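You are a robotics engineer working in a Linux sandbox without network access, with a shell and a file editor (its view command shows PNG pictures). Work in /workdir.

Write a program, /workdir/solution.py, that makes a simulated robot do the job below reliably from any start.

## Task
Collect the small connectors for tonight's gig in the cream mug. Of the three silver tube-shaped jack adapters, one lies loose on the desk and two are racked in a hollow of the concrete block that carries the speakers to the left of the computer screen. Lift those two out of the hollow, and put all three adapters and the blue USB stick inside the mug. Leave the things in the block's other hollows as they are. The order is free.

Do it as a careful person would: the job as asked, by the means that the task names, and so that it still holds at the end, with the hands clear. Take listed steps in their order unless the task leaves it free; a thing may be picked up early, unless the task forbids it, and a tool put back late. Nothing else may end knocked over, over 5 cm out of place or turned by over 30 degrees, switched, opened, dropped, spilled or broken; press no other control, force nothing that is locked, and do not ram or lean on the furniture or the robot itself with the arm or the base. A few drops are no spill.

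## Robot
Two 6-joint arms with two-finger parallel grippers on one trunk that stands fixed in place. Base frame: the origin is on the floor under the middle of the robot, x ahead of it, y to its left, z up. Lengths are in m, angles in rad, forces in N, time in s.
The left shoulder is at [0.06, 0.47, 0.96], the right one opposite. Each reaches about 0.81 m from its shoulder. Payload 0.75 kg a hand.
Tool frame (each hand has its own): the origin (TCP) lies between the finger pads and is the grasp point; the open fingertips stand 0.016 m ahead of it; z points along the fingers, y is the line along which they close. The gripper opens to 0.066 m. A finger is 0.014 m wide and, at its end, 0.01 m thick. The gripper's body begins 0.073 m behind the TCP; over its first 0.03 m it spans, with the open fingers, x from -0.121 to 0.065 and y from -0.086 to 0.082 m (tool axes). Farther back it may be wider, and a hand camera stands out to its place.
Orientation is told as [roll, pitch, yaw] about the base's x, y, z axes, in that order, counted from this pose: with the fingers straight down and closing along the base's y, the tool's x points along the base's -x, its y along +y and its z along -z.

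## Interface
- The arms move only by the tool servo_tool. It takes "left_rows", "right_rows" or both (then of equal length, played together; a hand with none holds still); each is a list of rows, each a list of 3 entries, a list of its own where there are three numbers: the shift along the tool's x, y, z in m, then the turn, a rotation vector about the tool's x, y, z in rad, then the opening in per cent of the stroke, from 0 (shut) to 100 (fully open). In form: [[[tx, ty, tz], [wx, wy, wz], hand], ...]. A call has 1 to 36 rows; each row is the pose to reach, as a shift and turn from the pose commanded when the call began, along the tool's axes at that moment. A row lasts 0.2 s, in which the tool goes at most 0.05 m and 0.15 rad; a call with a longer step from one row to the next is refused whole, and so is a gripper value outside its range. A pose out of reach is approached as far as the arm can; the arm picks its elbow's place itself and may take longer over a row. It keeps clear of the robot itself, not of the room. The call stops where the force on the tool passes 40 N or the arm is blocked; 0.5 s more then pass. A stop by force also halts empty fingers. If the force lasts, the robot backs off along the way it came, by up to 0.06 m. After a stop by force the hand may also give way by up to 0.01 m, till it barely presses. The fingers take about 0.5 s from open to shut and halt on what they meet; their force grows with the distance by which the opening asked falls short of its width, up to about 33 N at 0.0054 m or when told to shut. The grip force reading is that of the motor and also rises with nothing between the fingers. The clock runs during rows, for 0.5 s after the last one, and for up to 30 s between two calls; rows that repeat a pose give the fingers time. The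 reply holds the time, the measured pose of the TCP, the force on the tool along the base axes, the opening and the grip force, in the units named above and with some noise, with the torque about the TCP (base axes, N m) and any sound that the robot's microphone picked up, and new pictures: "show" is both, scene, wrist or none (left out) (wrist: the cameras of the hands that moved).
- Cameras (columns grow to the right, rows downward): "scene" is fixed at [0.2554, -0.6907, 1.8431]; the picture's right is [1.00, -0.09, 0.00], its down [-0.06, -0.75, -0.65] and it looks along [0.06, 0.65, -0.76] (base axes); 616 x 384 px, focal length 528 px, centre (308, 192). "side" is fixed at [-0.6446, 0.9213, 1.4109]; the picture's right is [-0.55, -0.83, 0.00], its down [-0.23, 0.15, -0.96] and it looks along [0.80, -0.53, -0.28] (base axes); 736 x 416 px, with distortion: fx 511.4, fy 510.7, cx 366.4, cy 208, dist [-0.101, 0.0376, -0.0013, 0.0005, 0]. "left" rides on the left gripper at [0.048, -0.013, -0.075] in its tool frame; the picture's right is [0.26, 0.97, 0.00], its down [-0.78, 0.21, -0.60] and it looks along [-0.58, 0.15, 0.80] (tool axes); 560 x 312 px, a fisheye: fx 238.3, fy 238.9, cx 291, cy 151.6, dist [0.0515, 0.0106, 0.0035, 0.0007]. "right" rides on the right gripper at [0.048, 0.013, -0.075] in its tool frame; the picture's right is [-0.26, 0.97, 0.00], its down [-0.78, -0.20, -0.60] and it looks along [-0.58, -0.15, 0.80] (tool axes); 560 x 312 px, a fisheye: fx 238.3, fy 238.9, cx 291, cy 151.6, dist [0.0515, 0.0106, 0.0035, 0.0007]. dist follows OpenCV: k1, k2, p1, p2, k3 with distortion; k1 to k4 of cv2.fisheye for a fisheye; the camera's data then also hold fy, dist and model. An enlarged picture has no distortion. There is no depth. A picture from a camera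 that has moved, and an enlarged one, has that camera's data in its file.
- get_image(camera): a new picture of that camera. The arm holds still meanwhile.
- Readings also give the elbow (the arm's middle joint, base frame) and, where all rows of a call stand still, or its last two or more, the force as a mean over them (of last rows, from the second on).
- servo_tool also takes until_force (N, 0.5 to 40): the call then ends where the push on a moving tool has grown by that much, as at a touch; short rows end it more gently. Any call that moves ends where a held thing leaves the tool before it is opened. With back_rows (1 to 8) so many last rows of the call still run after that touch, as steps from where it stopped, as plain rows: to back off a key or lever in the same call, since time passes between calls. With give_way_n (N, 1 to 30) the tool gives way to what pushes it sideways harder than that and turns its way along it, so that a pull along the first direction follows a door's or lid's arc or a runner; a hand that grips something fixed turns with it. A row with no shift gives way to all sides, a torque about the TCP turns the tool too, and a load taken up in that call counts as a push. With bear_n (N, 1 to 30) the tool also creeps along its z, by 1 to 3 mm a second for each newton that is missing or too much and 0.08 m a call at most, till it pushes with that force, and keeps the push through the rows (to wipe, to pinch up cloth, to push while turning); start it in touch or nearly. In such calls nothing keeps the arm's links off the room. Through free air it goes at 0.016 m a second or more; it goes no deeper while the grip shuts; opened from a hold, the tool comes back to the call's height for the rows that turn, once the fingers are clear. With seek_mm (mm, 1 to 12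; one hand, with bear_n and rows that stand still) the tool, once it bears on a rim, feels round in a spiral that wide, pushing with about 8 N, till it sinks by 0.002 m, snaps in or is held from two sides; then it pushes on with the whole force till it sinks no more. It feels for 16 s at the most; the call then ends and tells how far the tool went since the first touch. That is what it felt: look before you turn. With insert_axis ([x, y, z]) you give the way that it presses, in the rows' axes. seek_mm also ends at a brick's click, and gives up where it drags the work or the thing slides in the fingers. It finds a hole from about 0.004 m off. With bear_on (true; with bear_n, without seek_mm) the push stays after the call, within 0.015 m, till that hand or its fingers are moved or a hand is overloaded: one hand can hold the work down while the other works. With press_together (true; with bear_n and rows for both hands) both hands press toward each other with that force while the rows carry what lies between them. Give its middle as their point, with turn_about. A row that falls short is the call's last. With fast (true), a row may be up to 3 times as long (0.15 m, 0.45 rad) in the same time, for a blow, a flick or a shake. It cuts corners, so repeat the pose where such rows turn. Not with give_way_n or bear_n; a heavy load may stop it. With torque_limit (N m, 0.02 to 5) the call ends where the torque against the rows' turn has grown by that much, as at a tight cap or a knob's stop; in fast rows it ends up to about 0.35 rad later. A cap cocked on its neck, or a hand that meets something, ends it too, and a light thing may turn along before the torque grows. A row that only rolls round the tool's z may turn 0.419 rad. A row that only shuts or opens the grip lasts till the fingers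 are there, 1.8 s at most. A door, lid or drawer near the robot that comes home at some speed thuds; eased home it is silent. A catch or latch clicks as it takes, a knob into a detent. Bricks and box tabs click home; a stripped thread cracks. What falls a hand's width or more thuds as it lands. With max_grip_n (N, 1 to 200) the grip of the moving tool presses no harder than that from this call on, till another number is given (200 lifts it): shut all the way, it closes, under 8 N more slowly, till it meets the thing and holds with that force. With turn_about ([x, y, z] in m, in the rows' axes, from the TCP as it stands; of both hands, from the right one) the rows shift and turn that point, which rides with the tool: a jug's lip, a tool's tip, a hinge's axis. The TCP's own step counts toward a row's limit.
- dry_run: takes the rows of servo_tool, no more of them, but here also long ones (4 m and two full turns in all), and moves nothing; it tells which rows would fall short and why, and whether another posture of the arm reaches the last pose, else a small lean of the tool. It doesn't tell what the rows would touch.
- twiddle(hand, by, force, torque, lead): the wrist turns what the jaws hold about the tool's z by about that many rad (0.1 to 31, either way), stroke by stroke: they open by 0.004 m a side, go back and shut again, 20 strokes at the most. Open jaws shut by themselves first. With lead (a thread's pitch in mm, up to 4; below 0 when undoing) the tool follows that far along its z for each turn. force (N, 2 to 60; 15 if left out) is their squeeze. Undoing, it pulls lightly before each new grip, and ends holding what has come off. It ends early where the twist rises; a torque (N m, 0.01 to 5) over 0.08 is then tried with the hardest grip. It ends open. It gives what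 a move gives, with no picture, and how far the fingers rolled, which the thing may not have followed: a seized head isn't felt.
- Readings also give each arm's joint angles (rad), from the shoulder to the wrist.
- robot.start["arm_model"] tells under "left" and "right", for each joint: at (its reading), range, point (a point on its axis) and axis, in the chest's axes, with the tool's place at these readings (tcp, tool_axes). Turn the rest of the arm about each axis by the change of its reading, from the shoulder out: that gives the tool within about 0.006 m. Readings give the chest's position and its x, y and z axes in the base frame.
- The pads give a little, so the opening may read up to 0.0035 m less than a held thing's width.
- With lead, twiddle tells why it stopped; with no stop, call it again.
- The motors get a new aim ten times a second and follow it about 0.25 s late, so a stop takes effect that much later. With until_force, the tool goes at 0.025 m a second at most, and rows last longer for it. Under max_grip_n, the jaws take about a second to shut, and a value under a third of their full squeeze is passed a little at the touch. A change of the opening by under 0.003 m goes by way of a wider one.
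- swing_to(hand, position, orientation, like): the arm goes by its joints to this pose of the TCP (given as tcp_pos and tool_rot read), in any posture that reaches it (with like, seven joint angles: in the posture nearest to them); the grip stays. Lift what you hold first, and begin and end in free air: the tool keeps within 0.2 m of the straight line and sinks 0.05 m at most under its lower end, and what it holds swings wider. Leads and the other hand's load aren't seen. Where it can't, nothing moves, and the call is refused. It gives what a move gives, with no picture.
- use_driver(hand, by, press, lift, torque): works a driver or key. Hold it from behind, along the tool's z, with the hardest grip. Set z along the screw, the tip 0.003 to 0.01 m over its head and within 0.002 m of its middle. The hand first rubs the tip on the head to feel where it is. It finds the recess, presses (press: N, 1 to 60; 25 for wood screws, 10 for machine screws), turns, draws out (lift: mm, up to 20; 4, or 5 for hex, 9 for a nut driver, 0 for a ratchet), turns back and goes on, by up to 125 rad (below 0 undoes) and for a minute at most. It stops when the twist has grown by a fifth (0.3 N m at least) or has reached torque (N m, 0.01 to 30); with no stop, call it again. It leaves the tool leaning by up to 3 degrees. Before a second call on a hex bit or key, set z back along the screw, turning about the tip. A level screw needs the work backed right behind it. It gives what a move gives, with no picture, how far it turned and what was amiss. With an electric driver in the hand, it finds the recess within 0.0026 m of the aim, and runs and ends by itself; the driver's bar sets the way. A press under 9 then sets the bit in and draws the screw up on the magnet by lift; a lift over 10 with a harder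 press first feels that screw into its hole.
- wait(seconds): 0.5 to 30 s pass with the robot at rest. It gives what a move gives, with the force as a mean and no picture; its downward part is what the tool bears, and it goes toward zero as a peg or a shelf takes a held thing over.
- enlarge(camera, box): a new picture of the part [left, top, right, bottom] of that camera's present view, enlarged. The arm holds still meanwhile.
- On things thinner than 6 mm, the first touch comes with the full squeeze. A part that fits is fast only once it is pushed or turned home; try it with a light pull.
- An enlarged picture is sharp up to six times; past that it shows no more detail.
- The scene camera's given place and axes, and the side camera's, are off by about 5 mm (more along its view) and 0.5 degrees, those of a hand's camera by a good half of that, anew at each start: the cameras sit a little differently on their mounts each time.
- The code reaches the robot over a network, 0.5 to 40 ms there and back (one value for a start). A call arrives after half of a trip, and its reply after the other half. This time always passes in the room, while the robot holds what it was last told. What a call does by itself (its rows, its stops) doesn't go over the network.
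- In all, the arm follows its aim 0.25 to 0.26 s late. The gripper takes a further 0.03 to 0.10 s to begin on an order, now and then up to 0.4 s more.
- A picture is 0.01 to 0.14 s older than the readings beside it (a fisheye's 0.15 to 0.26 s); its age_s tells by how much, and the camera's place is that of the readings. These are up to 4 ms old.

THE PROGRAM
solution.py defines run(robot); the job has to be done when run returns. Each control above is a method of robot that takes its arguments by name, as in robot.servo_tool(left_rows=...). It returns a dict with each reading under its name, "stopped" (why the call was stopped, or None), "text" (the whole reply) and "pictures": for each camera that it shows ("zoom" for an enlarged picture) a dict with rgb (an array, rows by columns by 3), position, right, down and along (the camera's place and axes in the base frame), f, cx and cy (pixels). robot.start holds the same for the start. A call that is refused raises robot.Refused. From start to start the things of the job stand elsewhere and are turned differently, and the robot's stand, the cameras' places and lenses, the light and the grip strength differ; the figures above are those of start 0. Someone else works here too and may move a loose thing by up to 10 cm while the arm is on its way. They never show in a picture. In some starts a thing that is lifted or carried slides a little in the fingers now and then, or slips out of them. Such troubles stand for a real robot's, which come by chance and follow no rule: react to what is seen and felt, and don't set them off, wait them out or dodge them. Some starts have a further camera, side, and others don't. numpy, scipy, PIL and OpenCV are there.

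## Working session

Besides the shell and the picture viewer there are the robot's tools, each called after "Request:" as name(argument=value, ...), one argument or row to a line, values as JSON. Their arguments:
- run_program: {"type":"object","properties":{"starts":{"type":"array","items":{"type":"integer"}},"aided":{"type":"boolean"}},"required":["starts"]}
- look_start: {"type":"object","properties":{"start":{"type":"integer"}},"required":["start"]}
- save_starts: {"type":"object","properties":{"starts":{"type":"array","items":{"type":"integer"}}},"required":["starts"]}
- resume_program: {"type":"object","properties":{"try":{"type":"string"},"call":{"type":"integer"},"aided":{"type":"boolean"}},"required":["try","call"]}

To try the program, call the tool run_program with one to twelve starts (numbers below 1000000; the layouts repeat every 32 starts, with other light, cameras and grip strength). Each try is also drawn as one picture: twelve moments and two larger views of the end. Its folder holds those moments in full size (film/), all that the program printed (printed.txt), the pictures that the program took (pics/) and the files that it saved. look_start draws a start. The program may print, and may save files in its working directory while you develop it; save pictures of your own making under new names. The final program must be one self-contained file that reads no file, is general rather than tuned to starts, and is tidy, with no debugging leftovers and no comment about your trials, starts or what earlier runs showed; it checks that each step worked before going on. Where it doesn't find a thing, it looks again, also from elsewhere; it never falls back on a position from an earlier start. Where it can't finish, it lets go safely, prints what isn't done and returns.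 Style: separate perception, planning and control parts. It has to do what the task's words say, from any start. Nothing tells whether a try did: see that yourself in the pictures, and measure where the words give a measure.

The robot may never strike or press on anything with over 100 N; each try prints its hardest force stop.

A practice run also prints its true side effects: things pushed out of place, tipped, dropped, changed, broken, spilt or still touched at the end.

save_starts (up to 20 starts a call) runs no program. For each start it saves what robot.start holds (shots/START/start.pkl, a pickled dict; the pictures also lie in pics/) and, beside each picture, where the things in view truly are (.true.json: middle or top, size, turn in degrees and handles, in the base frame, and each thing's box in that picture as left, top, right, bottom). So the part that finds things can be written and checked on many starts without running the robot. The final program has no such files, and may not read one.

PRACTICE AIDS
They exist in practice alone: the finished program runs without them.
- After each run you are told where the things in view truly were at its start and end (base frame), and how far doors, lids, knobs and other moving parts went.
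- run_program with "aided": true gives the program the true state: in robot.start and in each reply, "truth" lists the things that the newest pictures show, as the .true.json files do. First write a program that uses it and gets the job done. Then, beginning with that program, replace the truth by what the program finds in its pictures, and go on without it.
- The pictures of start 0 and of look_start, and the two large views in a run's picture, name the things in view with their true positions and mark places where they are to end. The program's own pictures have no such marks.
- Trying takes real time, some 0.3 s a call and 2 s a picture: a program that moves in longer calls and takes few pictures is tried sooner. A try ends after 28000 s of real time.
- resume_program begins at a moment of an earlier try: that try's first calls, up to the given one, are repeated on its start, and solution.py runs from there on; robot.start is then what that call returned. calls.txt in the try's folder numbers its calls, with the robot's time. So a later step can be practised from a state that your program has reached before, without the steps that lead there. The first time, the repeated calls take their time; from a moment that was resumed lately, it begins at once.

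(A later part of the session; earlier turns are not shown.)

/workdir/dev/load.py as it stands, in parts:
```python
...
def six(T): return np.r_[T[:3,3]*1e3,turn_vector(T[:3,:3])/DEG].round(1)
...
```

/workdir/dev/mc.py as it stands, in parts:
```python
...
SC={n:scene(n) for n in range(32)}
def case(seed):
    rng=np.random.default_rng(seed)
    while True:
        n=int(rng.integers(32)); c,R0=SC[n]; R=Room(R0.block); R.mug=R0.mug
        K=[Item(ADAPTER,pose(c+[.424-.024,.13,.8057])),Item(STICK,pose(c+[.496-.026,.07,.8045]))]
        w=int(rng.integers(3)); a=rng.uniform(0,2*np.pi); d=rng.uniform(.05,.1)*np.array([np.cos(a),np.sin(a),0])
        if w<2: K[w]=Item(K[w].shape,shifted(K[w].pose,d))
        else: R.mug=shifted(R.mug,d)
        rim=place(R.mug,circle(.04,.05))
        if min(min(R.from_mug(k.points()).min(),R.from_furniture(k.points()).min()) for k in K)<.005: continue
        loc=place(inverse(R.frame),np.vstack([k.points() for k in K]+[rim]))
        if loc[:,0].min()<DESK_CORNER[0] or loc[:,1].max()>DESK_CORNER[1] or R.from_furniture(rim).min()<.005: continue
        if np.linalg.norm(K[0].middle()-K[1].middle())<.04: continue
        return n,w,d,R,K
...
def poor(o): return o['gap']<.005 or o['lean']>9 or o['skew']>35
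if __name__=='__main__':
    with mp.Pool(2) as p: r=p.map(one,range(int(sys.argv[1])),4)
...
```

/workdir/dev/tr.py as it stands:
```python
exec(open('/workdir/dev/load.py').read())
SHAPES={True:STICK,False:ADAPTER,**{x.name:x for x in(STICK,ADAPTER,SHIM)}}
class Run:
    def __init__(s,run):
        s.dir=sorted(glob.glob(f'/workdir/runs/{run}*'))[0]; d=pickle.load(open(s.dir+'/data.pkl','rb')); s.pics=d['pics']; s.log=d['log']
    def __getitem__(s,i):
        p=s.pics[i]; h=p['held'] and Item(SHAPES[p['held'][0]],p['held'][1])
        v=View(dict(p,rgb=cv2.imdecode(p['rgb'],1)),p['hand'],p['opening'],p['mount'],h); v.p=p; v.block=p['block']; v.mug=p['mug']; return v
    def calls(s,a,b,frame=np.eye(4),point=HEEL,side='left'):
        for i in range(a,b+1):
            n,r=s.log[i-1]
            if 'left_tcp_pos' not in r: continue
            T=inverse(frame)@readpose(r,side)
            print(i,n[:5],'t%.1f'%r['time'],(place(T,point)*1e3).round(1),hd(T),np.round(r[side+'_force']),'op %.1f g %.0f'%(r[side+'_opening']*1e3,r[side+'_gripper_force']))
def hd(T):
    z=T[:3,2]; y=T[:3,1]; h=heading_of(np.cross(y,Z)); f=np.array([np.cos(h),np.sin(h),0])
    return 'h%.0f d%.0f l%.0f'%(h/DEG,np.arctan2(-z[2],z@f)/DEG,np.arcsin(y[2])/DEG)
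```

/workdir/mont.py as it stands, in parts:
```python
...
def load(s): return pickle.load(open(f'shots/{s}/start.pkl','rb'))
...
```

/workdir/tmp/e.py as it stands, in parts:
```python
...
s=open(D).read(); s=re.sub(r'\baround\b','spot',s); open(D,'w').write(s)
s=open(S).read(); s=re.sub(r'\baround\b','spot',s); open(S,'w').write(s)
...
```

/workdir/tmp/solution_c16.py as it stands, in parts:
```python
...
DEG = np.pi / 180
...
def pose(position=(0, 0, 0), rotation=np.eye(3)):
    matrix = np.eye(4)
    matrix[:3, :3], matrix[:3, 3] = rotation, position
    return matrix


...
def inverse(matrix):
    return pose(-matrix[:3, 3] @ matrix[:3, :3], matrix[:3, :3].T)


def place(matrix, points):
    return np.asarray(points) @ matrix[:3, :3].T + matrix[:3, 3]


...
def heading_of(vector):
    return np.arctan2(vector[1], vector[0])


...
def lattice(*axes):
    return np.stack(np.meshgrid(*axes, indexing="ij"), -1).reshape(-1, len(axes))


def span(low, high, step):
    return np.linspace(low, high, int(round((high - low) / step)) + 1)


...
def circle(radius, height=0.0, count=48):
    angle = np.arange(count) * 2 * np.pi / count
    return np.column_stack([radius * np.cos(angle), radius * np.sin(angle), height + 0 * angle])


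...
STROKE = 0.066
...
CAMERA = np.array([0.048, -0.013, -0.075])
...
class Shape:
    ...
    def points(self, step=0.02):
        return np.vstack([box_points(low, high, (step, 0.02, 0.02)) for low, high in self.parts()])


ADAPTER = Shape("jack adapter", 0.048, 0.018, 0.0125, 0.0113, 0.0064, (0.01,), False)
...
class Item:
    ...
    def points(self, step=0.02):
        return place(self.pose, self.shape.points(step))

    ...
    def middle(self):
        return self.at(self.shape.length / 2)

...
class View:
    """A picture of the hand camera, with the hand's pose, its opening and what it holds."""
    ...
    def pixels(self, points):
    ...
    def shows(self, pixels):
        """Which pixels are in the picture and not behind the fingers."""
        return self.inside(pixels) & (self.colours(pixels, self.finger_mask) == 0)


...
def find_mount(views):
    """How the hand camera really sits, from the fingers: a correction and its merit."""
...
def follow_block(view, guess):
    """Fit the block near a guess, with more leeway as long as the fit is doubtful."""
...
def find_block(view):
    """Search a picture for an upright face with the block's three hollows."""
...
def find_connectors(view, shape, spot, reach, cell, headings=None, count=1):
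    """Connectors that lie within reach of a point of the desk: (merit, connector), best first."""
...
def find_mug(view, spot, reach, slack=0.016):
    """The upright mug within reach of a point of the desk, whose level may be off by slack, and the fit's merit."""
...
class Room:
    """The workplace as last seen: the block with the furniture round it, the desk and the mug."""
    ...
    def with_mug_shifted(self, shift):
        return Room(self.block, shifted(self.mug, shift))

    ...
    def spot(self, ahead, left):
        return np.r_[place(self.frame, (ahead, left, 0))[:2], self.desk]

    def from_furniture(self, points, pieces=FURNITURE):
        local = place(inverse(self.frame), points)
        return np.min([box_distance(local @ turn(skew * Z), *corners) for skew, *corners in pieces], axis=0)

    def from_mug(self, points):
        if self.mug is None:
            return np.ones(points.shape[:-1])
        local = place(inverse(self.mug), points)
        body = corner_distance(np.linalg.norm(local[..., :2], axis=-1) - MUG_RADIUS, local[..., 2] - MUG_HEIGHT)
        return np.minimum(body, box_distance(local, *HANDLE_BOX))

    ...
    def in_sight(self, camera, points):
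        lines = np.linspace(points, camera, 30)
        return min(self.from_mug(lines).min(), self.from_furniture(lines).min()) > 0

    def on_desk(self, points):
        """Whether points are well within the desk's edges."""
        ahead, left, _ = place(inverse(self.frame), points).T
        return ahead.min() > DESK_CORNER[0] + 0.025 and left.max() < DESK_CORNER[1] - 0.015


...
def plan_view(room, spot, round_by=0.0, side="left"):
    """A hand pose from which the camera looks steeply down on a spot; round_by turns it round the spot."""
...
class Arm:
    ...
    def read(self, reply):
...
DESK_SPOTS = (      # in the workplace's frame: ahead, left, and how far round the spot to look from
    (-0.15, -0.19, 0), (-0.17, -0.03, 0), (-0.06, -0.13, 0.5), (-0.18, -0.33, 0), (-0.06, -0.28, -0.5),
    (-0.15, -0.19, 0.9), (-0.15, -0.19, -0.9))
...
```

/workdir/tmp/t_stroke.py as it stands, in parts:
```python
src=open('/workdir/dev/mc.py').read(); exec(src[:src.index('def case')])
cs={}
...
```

View /workdir/tmp/z.png

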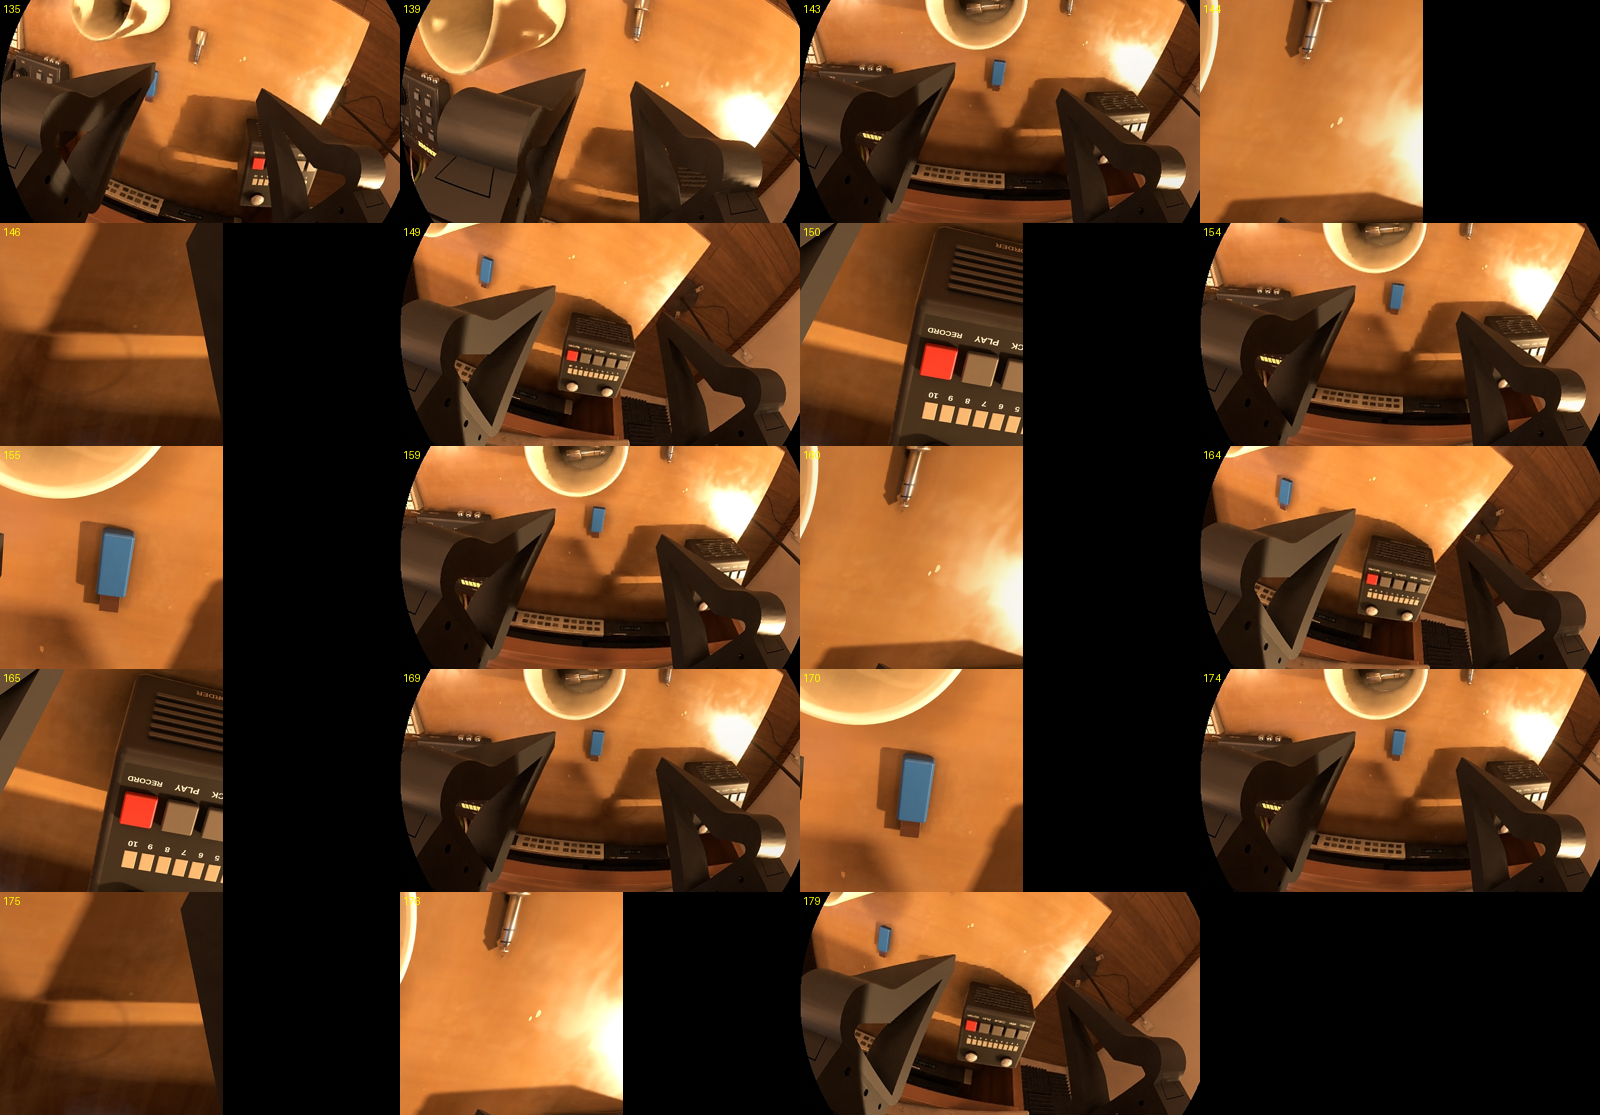

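```bash
cd /workdir; cat src/20_camera.py; cat src/50_control.py; cat runs/078_start368/pics/149_left.json; cat runs/078_start368/pics/150_zoom.json
```

```text
# =============================================================================
# Perception
# =============================================================================

class View:
    """A picture of the hand camera, with the hand's pose, its opening and what it holds."""

    def __init__(self, picture, hand=None, opening=None, mount=np.eye(4), held=None):
        self.rgb = np.asarray(picture["rgb"], np.float32)
        self.smooth = cv2.GaussianBlur(self.rgb, (0, 0), 0.7)
        axes = np.column_stack([picture[name] for name in ("right", "down", "along")])
        self.camera = pose(picture["position"], axes) @ mount
        self.focal = np.array([picture["f"], picture.get("fy", picture["f"])])
        self.centre = np.array([picture["cx"], picture["cy"]]) - 0.5
        self.model, self.dist = picture.get("model"), picture.get("dist")
        self.size = np.array(self.rgb.shape[1::-1])
        self.hand, self.opening, self.held = hand, opening, held
        self.block = None       # the block's pose as it showed from here

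    def pixels(self, points):
        x, y, z = np.moveaxis((points - self.camera[:3, 3]) @ self.camera[:3, :3], -1, 0)
        if self.model == "fisheye":
            radius = np.hypot(x, y) + 1e-12
            angle = np.minimum(np.arctan2(radius, z), 1.5)
            scale = angle * np.polyval(np.r_[self.dist[::-1], 1], angle ** 2) / radius
            a, b = x * scale, y * scale
        else:
            a, b = x / np.maximum(z, 1e-4), y / np.maximum(z, 1e-4)
            if self.model == "radial":
                k1, k2, p1, p2, k3 = self.dist
                r2 = np.minimum(a * a + b * b, 1.5)
                scale = np.polyval([k3, k2, k1, 1], r2)
                a, b = (a * scale + 2 * p1 * a * b + p2 * (r2 + 2 * a * a),
                        b * scale + 2 * p2 * a * b + p1 * (r2 + 2 * b * b))
        return np.stack([a, b], -1) * self.focal + self.centre

    def colours(self, pixels, image=None):
        flat = pixels.reshape(-1, pixels.shape[-2], 2).astype(np.float32)
        image = self.smooth if image is None else image
        values = [cv2.remap(image, part, None, cv2.INTER_LINEAR, borderMode=cv2.BORDER_REPLICATE)
                  for part in np.array_split(flat, len(flat) // 30000 + 1)]
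        return np.concatenate(values).reshape(pixels.shape[:-1] + image.shape[2:])

    def inside(self, pixels):
        fits = ((pixels > 2) & (pixels < self.size - 3)).all(-1)
        if self.model == "fisheye":
            fits &= np.linalg.norm((pixels - self.centre) / self.focal, axis=-1) < 1.12
        return fits

    def finger_mask(self):
        mask = np.zeros(self.rgb.shape[:2], np.uint8)
        parts = [self.held.points()] if self.held else []
        for finger in (1, -1):
            points = finger_hull(self.opening, finger)
            parts += [points[points[:, 2] > -0.04], points[points[:, 2] < -0.03]]
        for part in parts:
            corners = np.clip(self.pixels(place(self.hand, part)), -3e4, 3e4).astype(np.int32)
            cv2.fillConvexPoly(mask, cv2.convexHull(corners), 255)
        return cv2.dilate(mask, np.ones((5, 5), np.uint8))

    def shows(self, pixels):
        """Which pixels are in the picture and not behind the fingers."""
        return self.inside(pixels) & (self.colours(pixels, self.finger_mask) == 0)


def normals_of(curves):
    tangent = unit(np.concatenate([np.gradient(curve, axis=-2) for curve in curves], -2) + 1e-12)
    return np.stack([tangent[..., 1], -tangent[..., 0]], -1)


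def colour_step(before, after):
    """The strength of an edge of any colour, from 0 to 1."""
    change = np.linalg.norm(after - before, axis=-1)
    return change / (change + 12 + 0.1 * np.linalg.norm(after + before, axis=-1))


def rising_step(before, after):
    """The strength of an edge from dark to bright, from 0 to 1."""
    change = np.maximum((after - before).sum(-1), 0)
    return change / (change + 20 + 0.1 * (after + before).sum(-1))


def find_edges(view, curves, reach, step, masked):
    """The strongest edge across each point of the curves: place, normal and weight."""
    points, normals = np.vstack(curves), normals_of(curves)
    offsets = np.arange(-reach - 1, reach + 1.01, 0.25)
    profile = view.colours(points[:, None] + offsets[:, None] * normals[:, None])
    before, after, offsets = profile[:, :-8], profile[:, 8:], offsets[4:-4]
    strength = step(before, after)
    change = np.linalg.norm(after - before, axis=-1) * (strength > 0)
    peaks = np.zeros_like(change, bool)
    peaks[:, 1:-1] = (change[:, 1:-1] >= change[:, :-2]) & (change[:, 1:-1] > change[:, 2:])
    merit = peaks * strength * (1 - 0.4 * (offsets / reach) ** 2)
    found = points + offsets[merit.argmax(1), None] * normals
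    seen = view.shows(found) if masked else view.inside(found)
    return found, normals, np.minimum(merit.max(1) / 0.4, 1) * seen, seen


def fit_outline(views, outline, spread, reaches, step=colour_step, start=None, masked=True):
    """Fit parameters so that outline(view, parameters), curves in pixels, lies on edges.

    spread is how far each parameter is expected to be from zero; reaches are the
    search distances of the rounds, as angles. Gives the parameters and the share of
    the visible outline that lies on an edge.
    """
    spread = np.asarray(spread, float)
    values = np.zeros(len(spread)) if start is None else np.array(start, float)

    def points_at(parameters):
        return np.vstack([curve for view in views for curve in outline(view, parameters)])

    for reach in reaches:
        parts = [find_edges(view, outline(view, values), max(1.5, reach * view.focal[0]), step, masked)
                 for view in views]
        found, normals, weight, seen = (np.concatenate(column) for column in zip(*parts))
        slack = np.concatenate([np.full(len(part[0]), max(0.5, reach * view.focal[0] / 3))
                                for view, part in zip(views, parts)])
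        here = points_at(values)
        miss = ((found - here) * normals).sum(1) / slack
        slope = np.column_stack([((points_at(values + 1e-3 * change) - here) * normals).sum(1) * 1e3 / slack
                                 for change in np.diag(spread)])
        move = np.zeros(len(spread))
        for _ in range(6):
            trust = 0.25 * weight / (1 + (miss - slope @ move) ** 2) ** 2
            move = np.linalg.solve((slope.T * trust) @ slope + np.eye(len(spread)),
                                   slope.T @ (trust * miss) - values / spread)
        values = values + move * spread
    agrees = weight * (np.abs(miss - slope @ move) < 1.5)
    return values, agrees.sum() / max(seen.sum(), 0.25 * len(seen))


def edge_support(view, curves, gap=1.0, step=colour_step, masked=True):
    """The mean edge strength along curves, which may hold many guesses at once."""
    points, normals = np.concatenate(curves, -2), normals_of(curves)
    seen = view.shows(points) if masked else view.inside(points)
    strength = step(view.colours(points - gap * normals), view.colours(points + gap * normals))
    return (strength * seen).sum(-1) / np.maximum(seen.sum(-1), 0.6 * seen.shape[-1])


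# --- the hand camera's mount -------------------------------------------------

def finger_outline(opening):
    """The edges of the fingers that the hand camera sees against the background."""
    curves = []
    for finger in (1, -1):
        curves.append(finger_edge(span(0.002, 0.04, 0.002), opening, finger, True, True))
        if opening > 0.015:
            curves.append(finger_edge(span(0.002, 0.05, 0.002), opening, finger, False, False))
        if opening > 0.03 or finger > 0:
            corners = [finger_edge([0], opening, finger, side, False)[0] for side in (True, False)]
            curves.append(np.linspace(*corners, 8)[1:-1])
    return curves


def find_mount(views):
    """How the hand camera really sits, from the fingers: a correction and its merit."""
    def outline(view, change):
        undo = view.camera @ inverse(nudge(change)) @ inverse(view.camera)
        play = change[6] * (view.opening - STROKE / 2) / STROKE + change[7]
        return [view.pixels(place(undo @ view.hand, curve)) for curve in finger_outline(view.opening + play)]

    shifts = lattice(*[span(-0.009, 0.009, 0.001)] * 3)
    support = sum(edge_support(view, [view.pixels(place(view.hand, curve) - (shifts @ view.camera[:3, :3].T)[:, None])
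                                      for curve in finger_outline(view.opening)], 0.006 * view.focal[0], masked=False)
                  for view in views)
    best = shifts[np.argmax(support)]
    change, merit = fit_outline(views, outline, [0.004] * 3 + [0.005] * 3 + [0.0005] * 2,
                                (0.02, 0.012, 0.012, 0.008, 0.006, 0.006), start=np.r_[best, np.zeros(5)], masked=False)
    return nudge(change), merit


# =============================================================================
# Control
# =============================================================================

ROW_TIME = 0.2
EMPTY = 0.003       # shut fingers that read less than this hold nothing


class Arm:
    """One arm, steered by its joints so that their sag and friction can be made up for.

    A driven joint stops short of its command by its sag and by its friction band.
    Both come from a model of the load, with a part that is learnt while moving.
    """

    SETTLED = np.array([0.0012, 0.0015, 0.002, 0.004, 0.003, 0.006])
    MOST_LEARNT = np.array([0.02, 0.008])

    def __init__(self, robot, side):
        self.robot, self.side = robot, side
        self.learnt = np.zeros((6, 2))
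        self.doubt = np.tile(np.diag([0.005, 0.002]) ** 2, (6, 1, 1))
        self.held = None
        self.read(robot.start)
        self.grip = 100.0 * min(self.opening / STROKE, 1.0)
        self.synchronise()

    def read(self, reply):
        angles = reply[self.side + "_tool_rot"]
        self.tool = pose(reply[self.side + "_tcp_pos"], Rotation.from_euler("xyz", angles).as_matrix() @ FINGERS_DOWN)
        self.joint_readings = reply[self.side + "_joint angles"]
        self.joints = joint_angles(self.tool, self.side)
        if self.joints is None:
            self.joints = np.delete(self.joint_readings, 2)
        self.opening = reply[self.side + "_opening"]

    def hand(self):
        """Points of the hand and of what it holds, in the tool frame."""
        return np.vstack([hand_points(self.opening)] + ([self.held.points()] if self.held else []))

    def synchronise(self):
        """Command the pose that the hand has, so that the command is known exactly."""
        self.driven = np.zeros(6)
        self.command = self.command_for(self.joints, 0)
        angles = Rotation.from_matrix(self.command[:3, :3] @ FINGERS_DOWN).as_euler("xyz")
        with contextlib.suppress(self.robot.Refused):
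            self.read(self.robot.swing_to(hand=self.side, position=self.command[:3, 3].tolist(),
                                          orientation=angles.tolist(), like=list(self.joint_readings)))

    def command_for(self, joints, driven):
        """The pose to command so that joints driven one way (or 0: at rest) come to these angles."""
        _, wrist, tool = arm_points(joints, self.side)
        lever = np.hypot(*((wrist + tool[:3, 3]) / 2 - SHOULDER[self.side])[:2])
        sag = self.learnt[:, 0] + [0, 0.008 - 0.068 * lever, -0.006, 0, 0, 0]
        band = self.learnt[:, 1] + [0.002, 0.003 + 0.033 * lever, 0.006, 0.003, 0.003, 0.002]
        return tool_pose(joints + sag + driven * band, self.side)

    def learn(self, short, distance):
        """Update each driven joint's sag and band from how far it fell short (a Kalman step)."""
        self.doubt[:, 0, 0] += (0.0005 + 0.015 * min(distance, 0.5)) ** 2
        for joint in np.flatnonzero(self.driven):
            effect = np.array([1, self.driven[joint]])
            gain = self.doubt[joint] @ effect / (effect @ self.doubt[joint] @ effect + 0.002 ** 2)
            self.learnt[joint] = np.clip(self.learnt[joint] + gain * short[joint], -self.MOST_LEARNT, self.MOST_LEARNT)
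            self.doubt[joint] += np.diag([0, 0.0003 ** 2]) - np.outer(gain, effect @ self.doubt[joint])

    def send(self, commands):
        """Play tool poses as rows."""
        for first in range(0, len(commands), 36):
            part = commands[first:first + 36]
            steps = [inverse(self.command) @ command for command in part]
            rows = [[step[:3, 3].tolist(), turn_vector(step[:3, :3]).tolist(), self.grip] for step in steps]
            reply = self.robot.servo_tool(**{self.side + "_rows": rows})
            self.command = part[-1]
            self.read(reply)
            halted = reply["stopped"] or "out of reach" in reply["text"]
            if halted:
                self.synchronise()
            if self.held and self.opening < EMPTY:
                lost, self.held = self.held, None
                raise Setback(f"the {lost.shape.name} has slipped out of the fingers")
            if halted:
                raise Setback(reply["stopped"] or "a pose is out of reach")

    def follow(self, path, free=True):
        """Drive through joint angles.

        A free move, one without a touch, is learnt from and ends with the joints eased
        into the middle of their friction bands, where they do not creep.
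        """
        start = reached = self.joints
        commands = [self.command]
        for joints in path:
            change = joints - reached
            self.driven = np.where(np.abs(change) > self.SETTLED, np.sign(change), self.driven)
            if len(commands) == 1:
                commands.append(self.command_for(start, self.driven))
            reached = np.where(change * self.driven > 0, joints, reached)
            commands.append(self.command_for(reached, self.driven))
        commands += [commands[-1]] * 2
        if free:
            commands.append(self.command_for(reached, 0))
        self.send(in_rows(commands))
        if free:
            self.learn(reached - self.joints, np.abs(reached - start).max())
            self.driven = np.zeros(6)

    def settle(self, target, within):
        """Correct what is left of a move, unless something is in the way."""
        goal, learnt, misses = self.solve(target), self.learnt.copy(), []
        for _ in range(4):
            miss = inverse(self.tool) @ target
            misses.append(max(np.linalg.norm(place(miss, TIP) - TIP), np.linalg.norm(turn_vector(miss[:3, :3])) / 20))
            if misses[-1] < within:
                return
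            if len(misses) > 2 and misses[-1] > 0.7 * misses[-3]:
                self.learnt = learnt
                return
            self.follow([goal])

    def solve(self, target):
        joints = joint_angles(target, self.side)
        if joints is None or (joints < JOINT_LOW).any() or (joints > JOINT_HIGH).any():
            raise Setback("a pose is out of reach")
        return joints

    def travel(self, target, room=None):
        """Go to a pose by the joints, round the room's obstacles if they are known."""
        goal = self.solve(target)
        route = plan_route(room, self.joints, goal, self.hand(), self.side) if room else joint_line(self.joints, goal)
        self.follow(route[1:])
        self.settle(target, 0.005)

    def move(self, target, speed=0.05, within=0.0008):
        """Go to a pose in a straight line."""
        self.follow(self.line_to(target, speed))
        self.settle(target, within)

    def press(self, target, speed=0.015):
        """Go towards a pose in a straight line, as far as the soft joints push."""
        self.follow(self.line_to(target, speed), free=False)

    def bear_down(self, way=np.zeros(3)):
        """Press on what the hand stands on, and slide some way over it."""
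        start = shifted(self.tool, -0.008 * Z)
        self.follow([self.solve(step) for step in straight_line(start, shifted(start, way), 0.005, first=True)], False)

    def line_to(self, target, speed):
        path = np.array([self.solve(step) for step in straight_line(self.tool, target, speed * ROW_TIME)])
        if np.abs(np.diff(path, axis=0, prepend=[self.joints])).max() > 0.8:
            raise Setback("the wrist would have to flip")
        return path

    def touch_down(self, farthest, way=-Z):
        """Go down some way in small steps until the hand is held up; gives the level of the touch."""
        start, hand, levels = self.tool, self.hand(), []
        for depth in np.arange(0.003, farthest, 0.003):
            goal = shifted(start, -depth * way / way[2])
            self.press(goal)
            levels.append(lowest(self.tool, hand))
            if len(levels) > 2 and levels[-1] - lowest(goal, hand) > 0.0035 and np.ptp(levels[-3:]) < 0.0016:
                return levels[-1]
        raise Setback("the fingers met nothing")

    def set_opening(self, opening):
        self.grip = float(np.clip(100 * opening / STROKE, 0, 100))
        self.send([self.command] * 3)

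    def feels_something(self):
        """Shut the fingers and tell whether something is between them."""
        self.set_opening(0)
        return self.opening > EMPTY

    def release(self, opening):
        self.held = None
        self.set_opening(opening)


def in_rows(poses):
    """The poses after the first, with more between them where a step is too long for one row."""
    return [step for start, end in zip(poses, poses[1:]) for step in straight_line(start, end, 0.045, 0.14)]


class Eyes:
    """The camera on an arm's hand."""

    def __init__(self, robot, arm):
        self.robot, self.arm = robot, arm
        self.mount = np.eye(4)
        self.wide = None

    def view_of(self, picture, load):
        return View(picture, self.arm.tool, self.arm.opening, self.mount, load)

    def look(self, past_load=False):
        """A new picture; what the hand holds is masked, unless that is what is looked at."""
        picture = self.robot.get_image(camera=self.arm.side)["pictures"][self.arm.side]
        self.wide = self.view_of(picture, None if past_load else self.arm.held)
        return self.wide

    def look_closely(self, points):
        """An enlarged picture round these points."""
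        size = self.wide.size
        pixels = self.wide.pixels(place(self.wide.hand @ inverse(self.arm.tool), points))
        half = np.clip(np.ptp(pixels, axis=0).max() / 2, size[0] / 12, size.min() / 2)
        middle = np.clip((pixels.min(0) + pixels.max(0)) / 2, half, size - half)
        box = [int(edge) for edge in np.r_[middle - half, middle + half]]
        return self.view_of(self.robot.enlarge(camera=self.arm.side, box=box)["pictures"]["zoom"], self.wide.held)
{"position": [0.4521, 0.5516, 1.0355], "right": [-0.48, 0.8773, 0.0022], "down": [0.7049, 0.3841, 0.5962], "along": [0.5223, 0.2877, -0.8029], "f": 238.3, "cx": 291.0, "cy": 151.6, "fy": 238.9, "dist": [0.0515, 0.0106, 0.0035, 0.0007], "model": "fisheye", "age_s": 0.223}{"position": [0.4523, 0.5516, 1.0361], "right": [-0.4803, 0.8771, 0.0019], "down": [0.704, 0.3841, 0.5974], "along": [0.5232, 0.2882, -0.8019], "f": 1313.4, "cx": 626.3, "cy": 165.9, "age_s": 0.245}
```

```bash
cd /workdir && cat > dev/raw.py <<'E'
# views of an untraced run: Raw('078_start368')[call]
exec(open('/workdir/dev/tr.py').read())
_A=np.column_stack([[0.26,0.97,0],[-0.78,0.21,-0.60],[-0.58,0.15,0.80]]); _u,_,_v=np.linalg.svd(_A); CAMPOSE=pose(CAMERA,_u@_v)
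class Raw:
    def __init__(s,run):
        s.dir=glob.glob(f'/workdir/runs/{run}*')[0]; s.mount=np.eye(4)
        s.files={int(f.split('/')[-1].split('_')[0]):f for f in sorted(glob.glob(s.dir+'/pics/*.png')) if ('left' in f.split('/')[-1] or 'zoom' in f)}
        s.files.pop(0,None); ids=sorted(s.files)
        s.mount,m=find_mount([s.get(ids[0]),s.get(ids[1]),s.get(ids[2],.022)])
    def get(s,i,opening=STROKE):
        f=s.files[i]; p=json.load(open(f[:-3]+'json')); p['rgb']=cv2.imread(f)[...,::-1]
        cam=pose(p['position'],np.column_stack([p[n] for n in('right','down','along')]))
        v=View(p,cam@inverse(CAMPOSE),opening,s.mount); v.zoom='zoom' in f; return v
    __getitem__=get
E
cat > tmp/an368.py <<'E'
exec(open('dev/raw.py').read())
r=Raw('078_start368'); print(six(r.mount))
B,m=find_block(r[17]); print(six(B),m)
for i in (28,31,35,38,72,75,79,82,116,119,122,125):
    B,m=follow_block(r[i],B); print(i,six(B),round(m,2))
R=Room(B); mug,m=find_mug(r[25],R.spot(-.15,-.19),.2,.04); print(six(mug),m); R.mug=mug
print('desk',R.desk)
for i,sp in ((131,0),(143,0),(149,1),(164,1)):
    v=r[i]; spot=R.spot(*DESK_SPOTS[sp][:2])
    for m,g in find_connectors(v,ADAPTER,spot,.16,.0015,count=4):
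        mid=g.middle(); print(i,round(m,2),mid,place(inverse(R.frame),mid),R.on_desk(mid),R.in_sight(v.camera[:3,3],mid),R.from_furniture(mid),R.from_furniture(g.points()).min())
        if i in(149,164) and m>.24:
            z=r[i+1]
            try:
                m2,f=find_connectors(z,ADAPTER,mid-ADAPTER.height/2*Z,.012,.001)[0]; print('    zoom',m2,f.middle(),heading_of(f.pose[:3,0])/DEG,R.from_furniture(f.points()).min())
            except Setback as e: print(e)
E
python tmp/an368.py
```

```text
[ 0.2 -1.8 -0.3  0.2  0.1  0.3]
[669.7 637.7 989.8   2.4  -2.2  31.2] 0.9353841526153821
28 [678.3 624.7 988.2   1.   -1.7  31.3] 0.92
31 [683.9 621.3 994.6   0.5  -1.6  30.8] 0.94
35 [679.8 620.1 991.2   0.4  -0.9  31. ] 0.92
38 [682.  620.2 993.6   0.5  -1.1  30.9] 0.94
72 [677.7 622.8 986.3   0.6  -0.5  30.9] 0.95
75 [683.3 621.3 993.4   0.3  -0.6  30.8] 0.98
79 [679.2 620.2 990.2   0.2  -0.4  31.1] 0.93
82 [681.3 620.7 992.3   0.3  -0.5  30.9] 0.95
116 [677.3 623.3 987.3   0.7  -0.2  31. ] 0.96
119 [683.2 621.4 993.4   0.3  -0.5  30.9] 0.98
122 [679.5 620.1 990.5   0.3  -0.5  30.9] 0.91
125 [682.  620.5 993.2   0.3  -0.6  30.8] 0.98
[477.9 392.4 800.6   0.    0.    0. ] 0.7717587794899885
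desk 0.7998985501172761
131 0.8 [0.5175 0.4789 0.8055] [-0.1713 -0.1334 -0.1877] True True 0.13733116874679255 0.1210202635928289
131 0.3 [0.687  0.5014 0.8055] [-0.0009 -0.1192 -0.1877] True True 0.10340147223667681 0.07860116683275874
131 0.12 [0.4875 0.3919 0.8055] [-0.2055 -0.2188 -0.1877] True False 0.18181245491749207 0.15747431358636266
131 0.03 [0.5175 0.5314 0.8055] [-0.1687 -0.081  -0.1877] True True 0.10172612226478739 0.08043791544879991
143 0.29 [0.477  0.4984 0.8055] [-0.2108 -0.1119 -0.1877] True True 0.1537415402898003 0.132677486791837
143 0.26 [0.6885 0.4969 0.8055] [ 0.0004 -0.1238 -0.1877] True True 0.10813531810337315 0.08394397419859209
143 0.17 [0.4875 0.3919 0.8055] [-0.2055 -0.2188 -0.1877] True False 0.18181245491749207 0.1586835468436325
143 0.06 [0.6795 0.5359 0.8055] [-0.0067 -0.0844 -0.1877] True True 0.06813007690087144 0.044130974109279
149 0.54 [0.6577 0.6902 0.8055] [-0.0209  0.0709 -0.1877] True False -0.012340769018914316 -0.01799076901891436
    zoom 2.4592738e-17 [0.6547 0.7002 0.8055] -140.0 -0.015165769018914282
149 0.4 [0.6697 0.5837 0.8055] [-0.0141 -0.0361 -0.1877] True True 0.019384665878500865 0.010162217091348442
    zoom 0.5703652 [0.6807 0.5857 0.8055] 9.999999999999998 0.012025714067347306
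149 0.36 [0.4762 0.7232 0.8055] [-0.2006  0.1127 -0.1877] False True 0.10740634632402371 0.08381563857844611
that part of the desk is out of the camera's sight
149 0.35 [0.5752 0.6722 0.8055] [-0.1042  0.0569 -0.1877] True True 0.00507932513787307 -0.003958192598091187
that part of the desk is out of the camera's sight
164 0.47 [0.6562 0.6917 0.8055] [-0.0223  0.0724 -0.1877] True False -0.012340769018914316 -0.01799076901891436
    zoom 2.2147592e-17 [0.6632 0.6917 0.8055] -149.99999999999997 -0.015165769018914282
164 0.4 [0.6727 0.6392 0.8055] [-0.0084  0.0192 -0.1877] True False -0.012340769018914316 -0.01799076901891436
    zoom 0.08114281 [0.6627 0.6292 0.8055] 29.999999999999996 -0.01799076901891436
164 0.37 [0.6697 0.5852 0.8055] [-0.014  -0.0346 -0.1877] True True 0.01793439512821042 0.008711946341058102
    zoom 0.5776376 [0.6807 0.5862 0.8055] 9.999999999999998 0.011542290483917165
164 0.34 [0.4777 0.7202 0.8055] [-0.1992  0.1096 -0.1877] False True 0.10497973066140827 0.08121433927626598
that part of the desk is out of the camera's sight
```

```bash
cd /workdir && cat > dev/cover.py <<'E'
src=open('/workdir/dev/mc.py').read(); exec(src[:src.index('def case')])
_A=np.column_stack([[0.26,0.97,0],[-0.78,0.21,-0.60],[-0.58,0.15,0.80]]); _u,_,_v=np.linalg.svd(_A); CAMPOSE=pose(CAMERA,_u@_v)
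def fake(tool):
    c=tool@CAMPOSE
    return View(dict(rgb=np.zeros((312,560,3)),position=c[:3,3],right=c[:3,0],down=c[:3,1],along=c[:3,2],f=238.3,fy=238.9,cx=291.,cy=151.6,dist=[0.0515,0.0106,0.0035,0.0007],model='fisheye'),tool,STROKE)
A,L=span(-.28,.06,.01),span(.1,-.4,-.01)
def seen(R,sp,margin=.03):
    spot=R.spot(*sp[:2]); tool=plan_view(R,spot,sp[2]); G=np.array([[R.spot(a,l) for l in L] for a in A])
    if tool is None: return np.zeros(G.shape[:2],bool)
    v=fake(tool); P=G[:,:,None]+np.vstack([circle(margin,.005,8),[[0,0,.005]]])
    ok=v.shows(v.pixels(P)).all(-1)&(np.abs(G-spot)[...,:2].max(-1)<.16)
    lines=np.linspace(G+.005*Z,v.camera[:3,3],30)
    return ok&(np.minimum(R.from_mug(lines),R.from_furniture(lines)).min(0)>0)
def needed(c,R):
    G=np.array([[R.spot(a,l) for l in L] for a in A])
    near=(np.linalg.norm(G[...,:2]-(c[:2]+[.424,.13]),axis=-1)<.105)|(np.linalg.norm(G[...,:2]-(c[:2]+[.496,.07]),axis=-1)<.105)
    free=(R.from_mug(G+.005*Z)>.012)&(R.from_furniture(G+.005*Z)>.02)
    return near&free,free
if __name__=='__main__':
    spots=eval(sys.argv[1]) if len(sys.argv)>1 else DESK_SPOTS
    tot=[]
    for n in range(32):
        c,R=SC[n]; S=np.array([seen(R,s) for s in spots]); need,free=needed(c,R)
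        first=np.where(S.any(0),S.argmax(0),-1)
        tot.append([(first[need]==0).mean(),((first[need]>=0)&(first[need]<3)).mean(),(first[need]>=0).mean(),(S.sum(0)[need]>1).mean(),(first[free]>=0).mean()])
        print(n,c[:2],np.round(tot[-1],2),[i for i,s in enumerate(S) if not s.any()])
        if n in(16,3,8):
            for i in range(len(A))[::-2]: print('   %5.2f '%A[i]+''.join((str(f) if f>=0 else '#' if nd else '+') if fr else ' ' for f,nd,fr in zip(first[i],need[i],free[i])))
    print(np.mean(tot,0))
E
time python dev/cover.py
```

```text
0 [0. 0.] [0.46 0.76 0.93 0.7  0.71] []
1 [0.1 0. ] [0.5  0.79 0.98 0.77 0.8 ] []
2 [0.05 0.05] [0.47 0.74 0.93 0.69 0.75] []
3 [0.05 0.  ] [0.5  0.77 0.95 0.73 0.73] []
    0.06      ++++++++++2222222222222224444444+4++444       
    0.04      +++++  ++++2222222222222444444444444444       
    0.02              ++++222222222224444444444444444       
    0.00               000222222222244400000000000000       
   -0.02               000011111111111100000000000000       
   -0.04                00001111111111000000000000000       
   -0.06 +              00000011111112000000000000000       
   -0.08 1               0000001012200000000000000004       
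   -0.10 1             0000000000000000000000000044444      
   -0.12 111  1+11111110000000000000000000000033++++++++++++
   -0.14 1111111111111111111000000000000000033333     ++++++
   -0.16 111111111111111111##555500000000003333         ++++
   -0.18 +++++11111111111155555555555000000633           +++
   -0.20 +++++++++++++11111555555555666##000+++         33++
   -0.22 ++++++++++++++5555111111###66##+++00000       333++
   -0.24 ++++++++++++++55555####1111111+++++++0000003333333+
   -0.26 ++++++++++++++55+++++++++++111++++++++++00000033333
   -0.28 +++++++++++++++++++++++++++666++++++++++++0000+3333
4 [0.05 0.  ] [0.43 0.73 0.93 0.66 0.77] []
5 [0.   0.05] [0.48 0.76 0.94 0.71 0.73] []
6 [0.1 0. ] [0.5  0.79 0.99 0.81 0.78] []
7 [0.05 0.  ] [0.5  0.77 0.95 0.73 0.74] []
8 [ 0.   -0.05] [0.51 0.79 0.89 0.75 0.73] []
    0.06      ++++++++++++22222222222222244444444++++       
    0.04      +++++  +++++222222222222244444444444444       
    0.02              +++++22222222222444444444444444       
    0.00               000000222222222444000000000000       
   -0.02               000000011111111133000000000000       
   -0.04                00000011111111130000000000000       
   -0.06 1              00000001111111100000000000000       
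   -0.08 1               0000000001000000000000000000       
   -0.10 1             0000000000000000000000000000000      
   -0.12 111  1111111111111000000000000000000000003333333333
   -0.14 11111111111111111111##00000000000000333333333333333
   -0.16 +++1111111111111115555###00000000333333333333333333
   -0.18 ++++++++11111111115#######6665566666333333333333333
   -0.20 ++++++++++++1111111####        #+++666333333333333+
   -0.22 +++++++++++++++#1111##          +++++++63333333333+
   -0.24 ++++++++++++++55+#####          +++++00+++3333333++
   -0.26 +++++++++++++++++++++++         +++++000000+333333+
   -0.28 +++++++++++++++++++++++++     +++++++++000000033333
9 [0.1  0.05] [0.51 0.81 0.95 0.74 0.75] []
10 [0.05 0.  ] [0.5  0.79 0.96 0.72 0.77] []
11 [0. 0.] [0.45 0.75 0.92 0.69 0.72] []
12 [0.1 0. ] [0.5  0.79 0.99 0.81 0.78] []
13 [0.05 0.  ] [0.49 0.78 0.94 0.71 0.75] []
14 [0.05 0.  ] [0.5  0.77 0.95 0.73 0.73] []
15 [0.05 0.  ] [0.5  0.78 0.96 0.74 0.78] []
16 [0.1  0.35] [0.53 0.68 0.89 0.7  0.74] []
    0.06       ++22222222222222+44444+++++++++2244444       
    0.04       +++2  22222222222444444+++++++22244444       
    0.02              22222222224444444#+++2222244444       
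    0.00               222222000000000000000000444444       
   -0.02               112222200000000000000004433333       
   -0.04                12222220000000000000044443333       
   -0.06 +              52222222000000000000444443333       
   -0.08 +               5222222200000000006444443333       
   -0.10 +             1522222222000000000665666433333      
   -0.12 +++  111111110112222225000000005555666633333333333+
   -0.14 ++++++11111110000000000000001666333#333333333333344
   -0.16 +++++++111111000000000000006       3330000000033444
   -0.18 ++++++11111110000000000000#         33333333333+++4
   -0.20 11111111111110000000######           +3333333333+++
   -0.22 111111111112202############         ++++++++++++333
   -0.24 11111111+++++++++###55555####     +++++++++++++++++
   -0.26 11111++++++++++++55555555555+++++++6666++++++++++++
   -0.28 11+++++++++++55555555555555++++++++++6666++++++++++
17 [0.05 0.  ] [0.46 0.74 0.91 0.72 0.76] []
18 [0.05 0.05] [0.49 0.76 0.94 0.72 0.72] []
19 [0.05 0.  ] [0.5  0.77 0.95 0.73 0.76] []
20 [0.15 0.1 ] [0.53 0.78 0.93 0.75 0.74] []
21 [0. 0.] [0.46 0.76 0.93 0.7  0.71] []
22 [0.1  0.05] [0.52 0.81 0.95 0.75 0.75] []
23 [0.05 0.  ] [0.5  0.78 0.95 0.72 0.74] []
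24 [ 0.   -0.05] [0.48 0.76 0.93 0.72 0.71] []
25 [0.1 0. ] [0.5  0.79 0.99 0.81 0.78] []
26 [0. 0.] [0.44 0.76 0.93 0.69 0.72] []
27 [0.05 0.05] [0.49 0.76 0.94 0.71 0.72] []
28 [0.05 0.  ] [0.5  0.77 0.95 0.73 0.72] []
29 [0.05 0.  ] [0.48 0.76 0.94 0.7  0.76] []
30 [0. 0.] [0.46 0.76 0.93 0.7  0.74] []
31 [0.05 0.1 ] [0.5  0.76 0.94 0.73 0.73] []
[0.4882 0.768  0.9419 0.7271 0.7444]
real	0m42.201s
user	0m40.310s
sys	0m2.052s
```

```bash
cd /workdir && cat > dev/cover2.py <<'E'
src=open('/workdir/dev/cover.py').read(); exec(src[:src.index("if __name__")])
A,L=span(-.27,.05,.02),span(.09,-.39,-.02)
C=[tuple(np.round(x,3)) for x in lattice(span(-.26,-.02,.04),span(.03,-.33,-.06),(0,.5,-.5,1,-1))]+list(DESK_SPOTS)
NS=[0,1,2,3,8,9,16,20,24,31,5,13]
def job(n):
    c,R=SC[n]
    if n in(5,13): R=R.with_mug_shifted(np.array([.05,.06,0]) if n==5 else np.array([.06,-.04,0]))
    return np.array([seen(R,s) for s in C]),*needed(c,R)
if __name__=='__main__':
    with mp.Pool(2) as p: r=p.map(job,NS,1)
    pickle.dump((C,NS,r),open('tmp/cover.pkl','wb'))
E
time OMP_NUM_THREADS=1 python dev/cover2.py
cat > tmp/greedy.py <<'E'
import pickle,numpy as np
C,NS,r=pickle.load(open('tmp/cover.pkl','rb'))
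S=np.stack([x[0] for x in r],1).reshape(len(C),-1).astype(int); need=np.array([x[1] for x in r]).ravel(); free=np.array([x[2] for x in r]).ravel()
w=need+.2*free
def sc(cnt): return ((1-.15**cnt)*w).sum(-1)
def show(ch):
    cnt=0
    for i in ch:
        cnt=cnt+S[i]; print(tuple(map(float,C[i])),'need %.3f twice %.3f free %.3f'%((cnt[need]>0).mean(),(cnt[need]>1).mean(),(cnt[free]>0).mean()))
print('old'); show(range(len(C)-7,len(C)))
for N in (7,8,9):
    ch=[len(C)-7]
    while len(ch)<N: ch.append(int(np.argmax(sc(S[ch].sum(0)+S))))
    for it in range(4):
        for k in range(1,N):
            rest=ch[:k]+ch[k+1:]; ch[k]=int(np.argmax(sc(S[rest].sum(0)+S)))
    o=ch[:1]; rest=ch[1:]
    while rest:
        k=int(np.argmax(sc(S[o].sum(0)+S[rest]))); o.append(rest.pop(k))
    print(N); show(o)
E
python tmp/greedy.py
```

```text
old
(-0.15, -0.19, 0.0) need 0.482 twice 0.000 free 0.265
(-0.17, -0.03, 0.0) need 0.674 twice 0.099 free 0.416
(-0.06, -0.13, 0.5) need 0.740 twice 0.254 free 0.506
(-0.18, -0.33, 0.0) need 0.759 twice 0.366 free 0.596
(-0.06, -0.28, -0.5) need 0.796 twice 0.437 free 0.684
(-0.15, -0.19, 0.9) need 0.903 twice 0.652 free 0.739
(-0.15, -0.19, -0.9) need 0.928 twice 0.689 free 0.757
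7
(-0.15, -0.19, 0.0) need 0.482 twice 0.000 free 0.265
(-0.14, -0.09, 0.0) need 0.753 twice 0.196 free 0.420
(-0.26, -0.15, 0.0) need 0.947 twice 0.360 free 0.550
(-0.06, -0.21, -1.0) need 0.960 twice 0.623 free 0.661
(-0.26, -0.03, -0.5) need 0.988 twice 0.817 free 0.765
(-0.22, -0.33, 1.0) need 0.991 twice 0.838 free 0.868
(-0.1, -0.15, 1.0) need 0.993 twice 0.940 free 0.889
8
(-0.15, -0.19, 0.0) need 0.482 twice 0.000 free 0.265
(-0.1, -0.15, 1.0) need 0.715 twice 0.217 free 0.451
(-0.26, -0.09, -0.5) need 0.897 twice 0.373 free 0.589
(-0.06, -0.21, 0.0) need 0.953 twice 0.613 free 0.688
(-0.26, 0.03, -1.0) need 0.966 twice 0.727 free 0.789
(-0.26, -0.33, 1.0) need 0.973 twice 0.744 free 0.892
(-0.22, -0.15, -0.5) need 0.989 twice 0.875 free 0.907
(-0.1, -0.21, -1.0) need 0.999 twice 0.940 free 0.936
9
(-0.15, -0.19, 0.0) need 0.482 twice 0.000 free 0.265
(-0.1, -0.15, 1.0) need 0.715 twice 0.217 free 0.451
(-0.26, -0.09, -0.5) need 0.897 twice 0.373 free 0.589
(-0.06, -0.21, -1.0) need 0.960 twice 0.582 free 0.694
(-0.26, -0.03, -0.5) need 0.981 twice 0.758 free 0.777
(-0.26, -0.33, 1.0) need 0.988 twice 0.777 free 0.885
(-0.26, -0.03, 0.0) need 0.991 twice 0.823 free 0.922
(-0.06, -0.15, -1.0) need 0.993 twice 0.929 free 0.929
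(-0.14, -0.27, -1.0) need 0.997 twice 0.946 free 0.958
real	3m41.785s
user	4m18.275s
sys	0m21.133s
```

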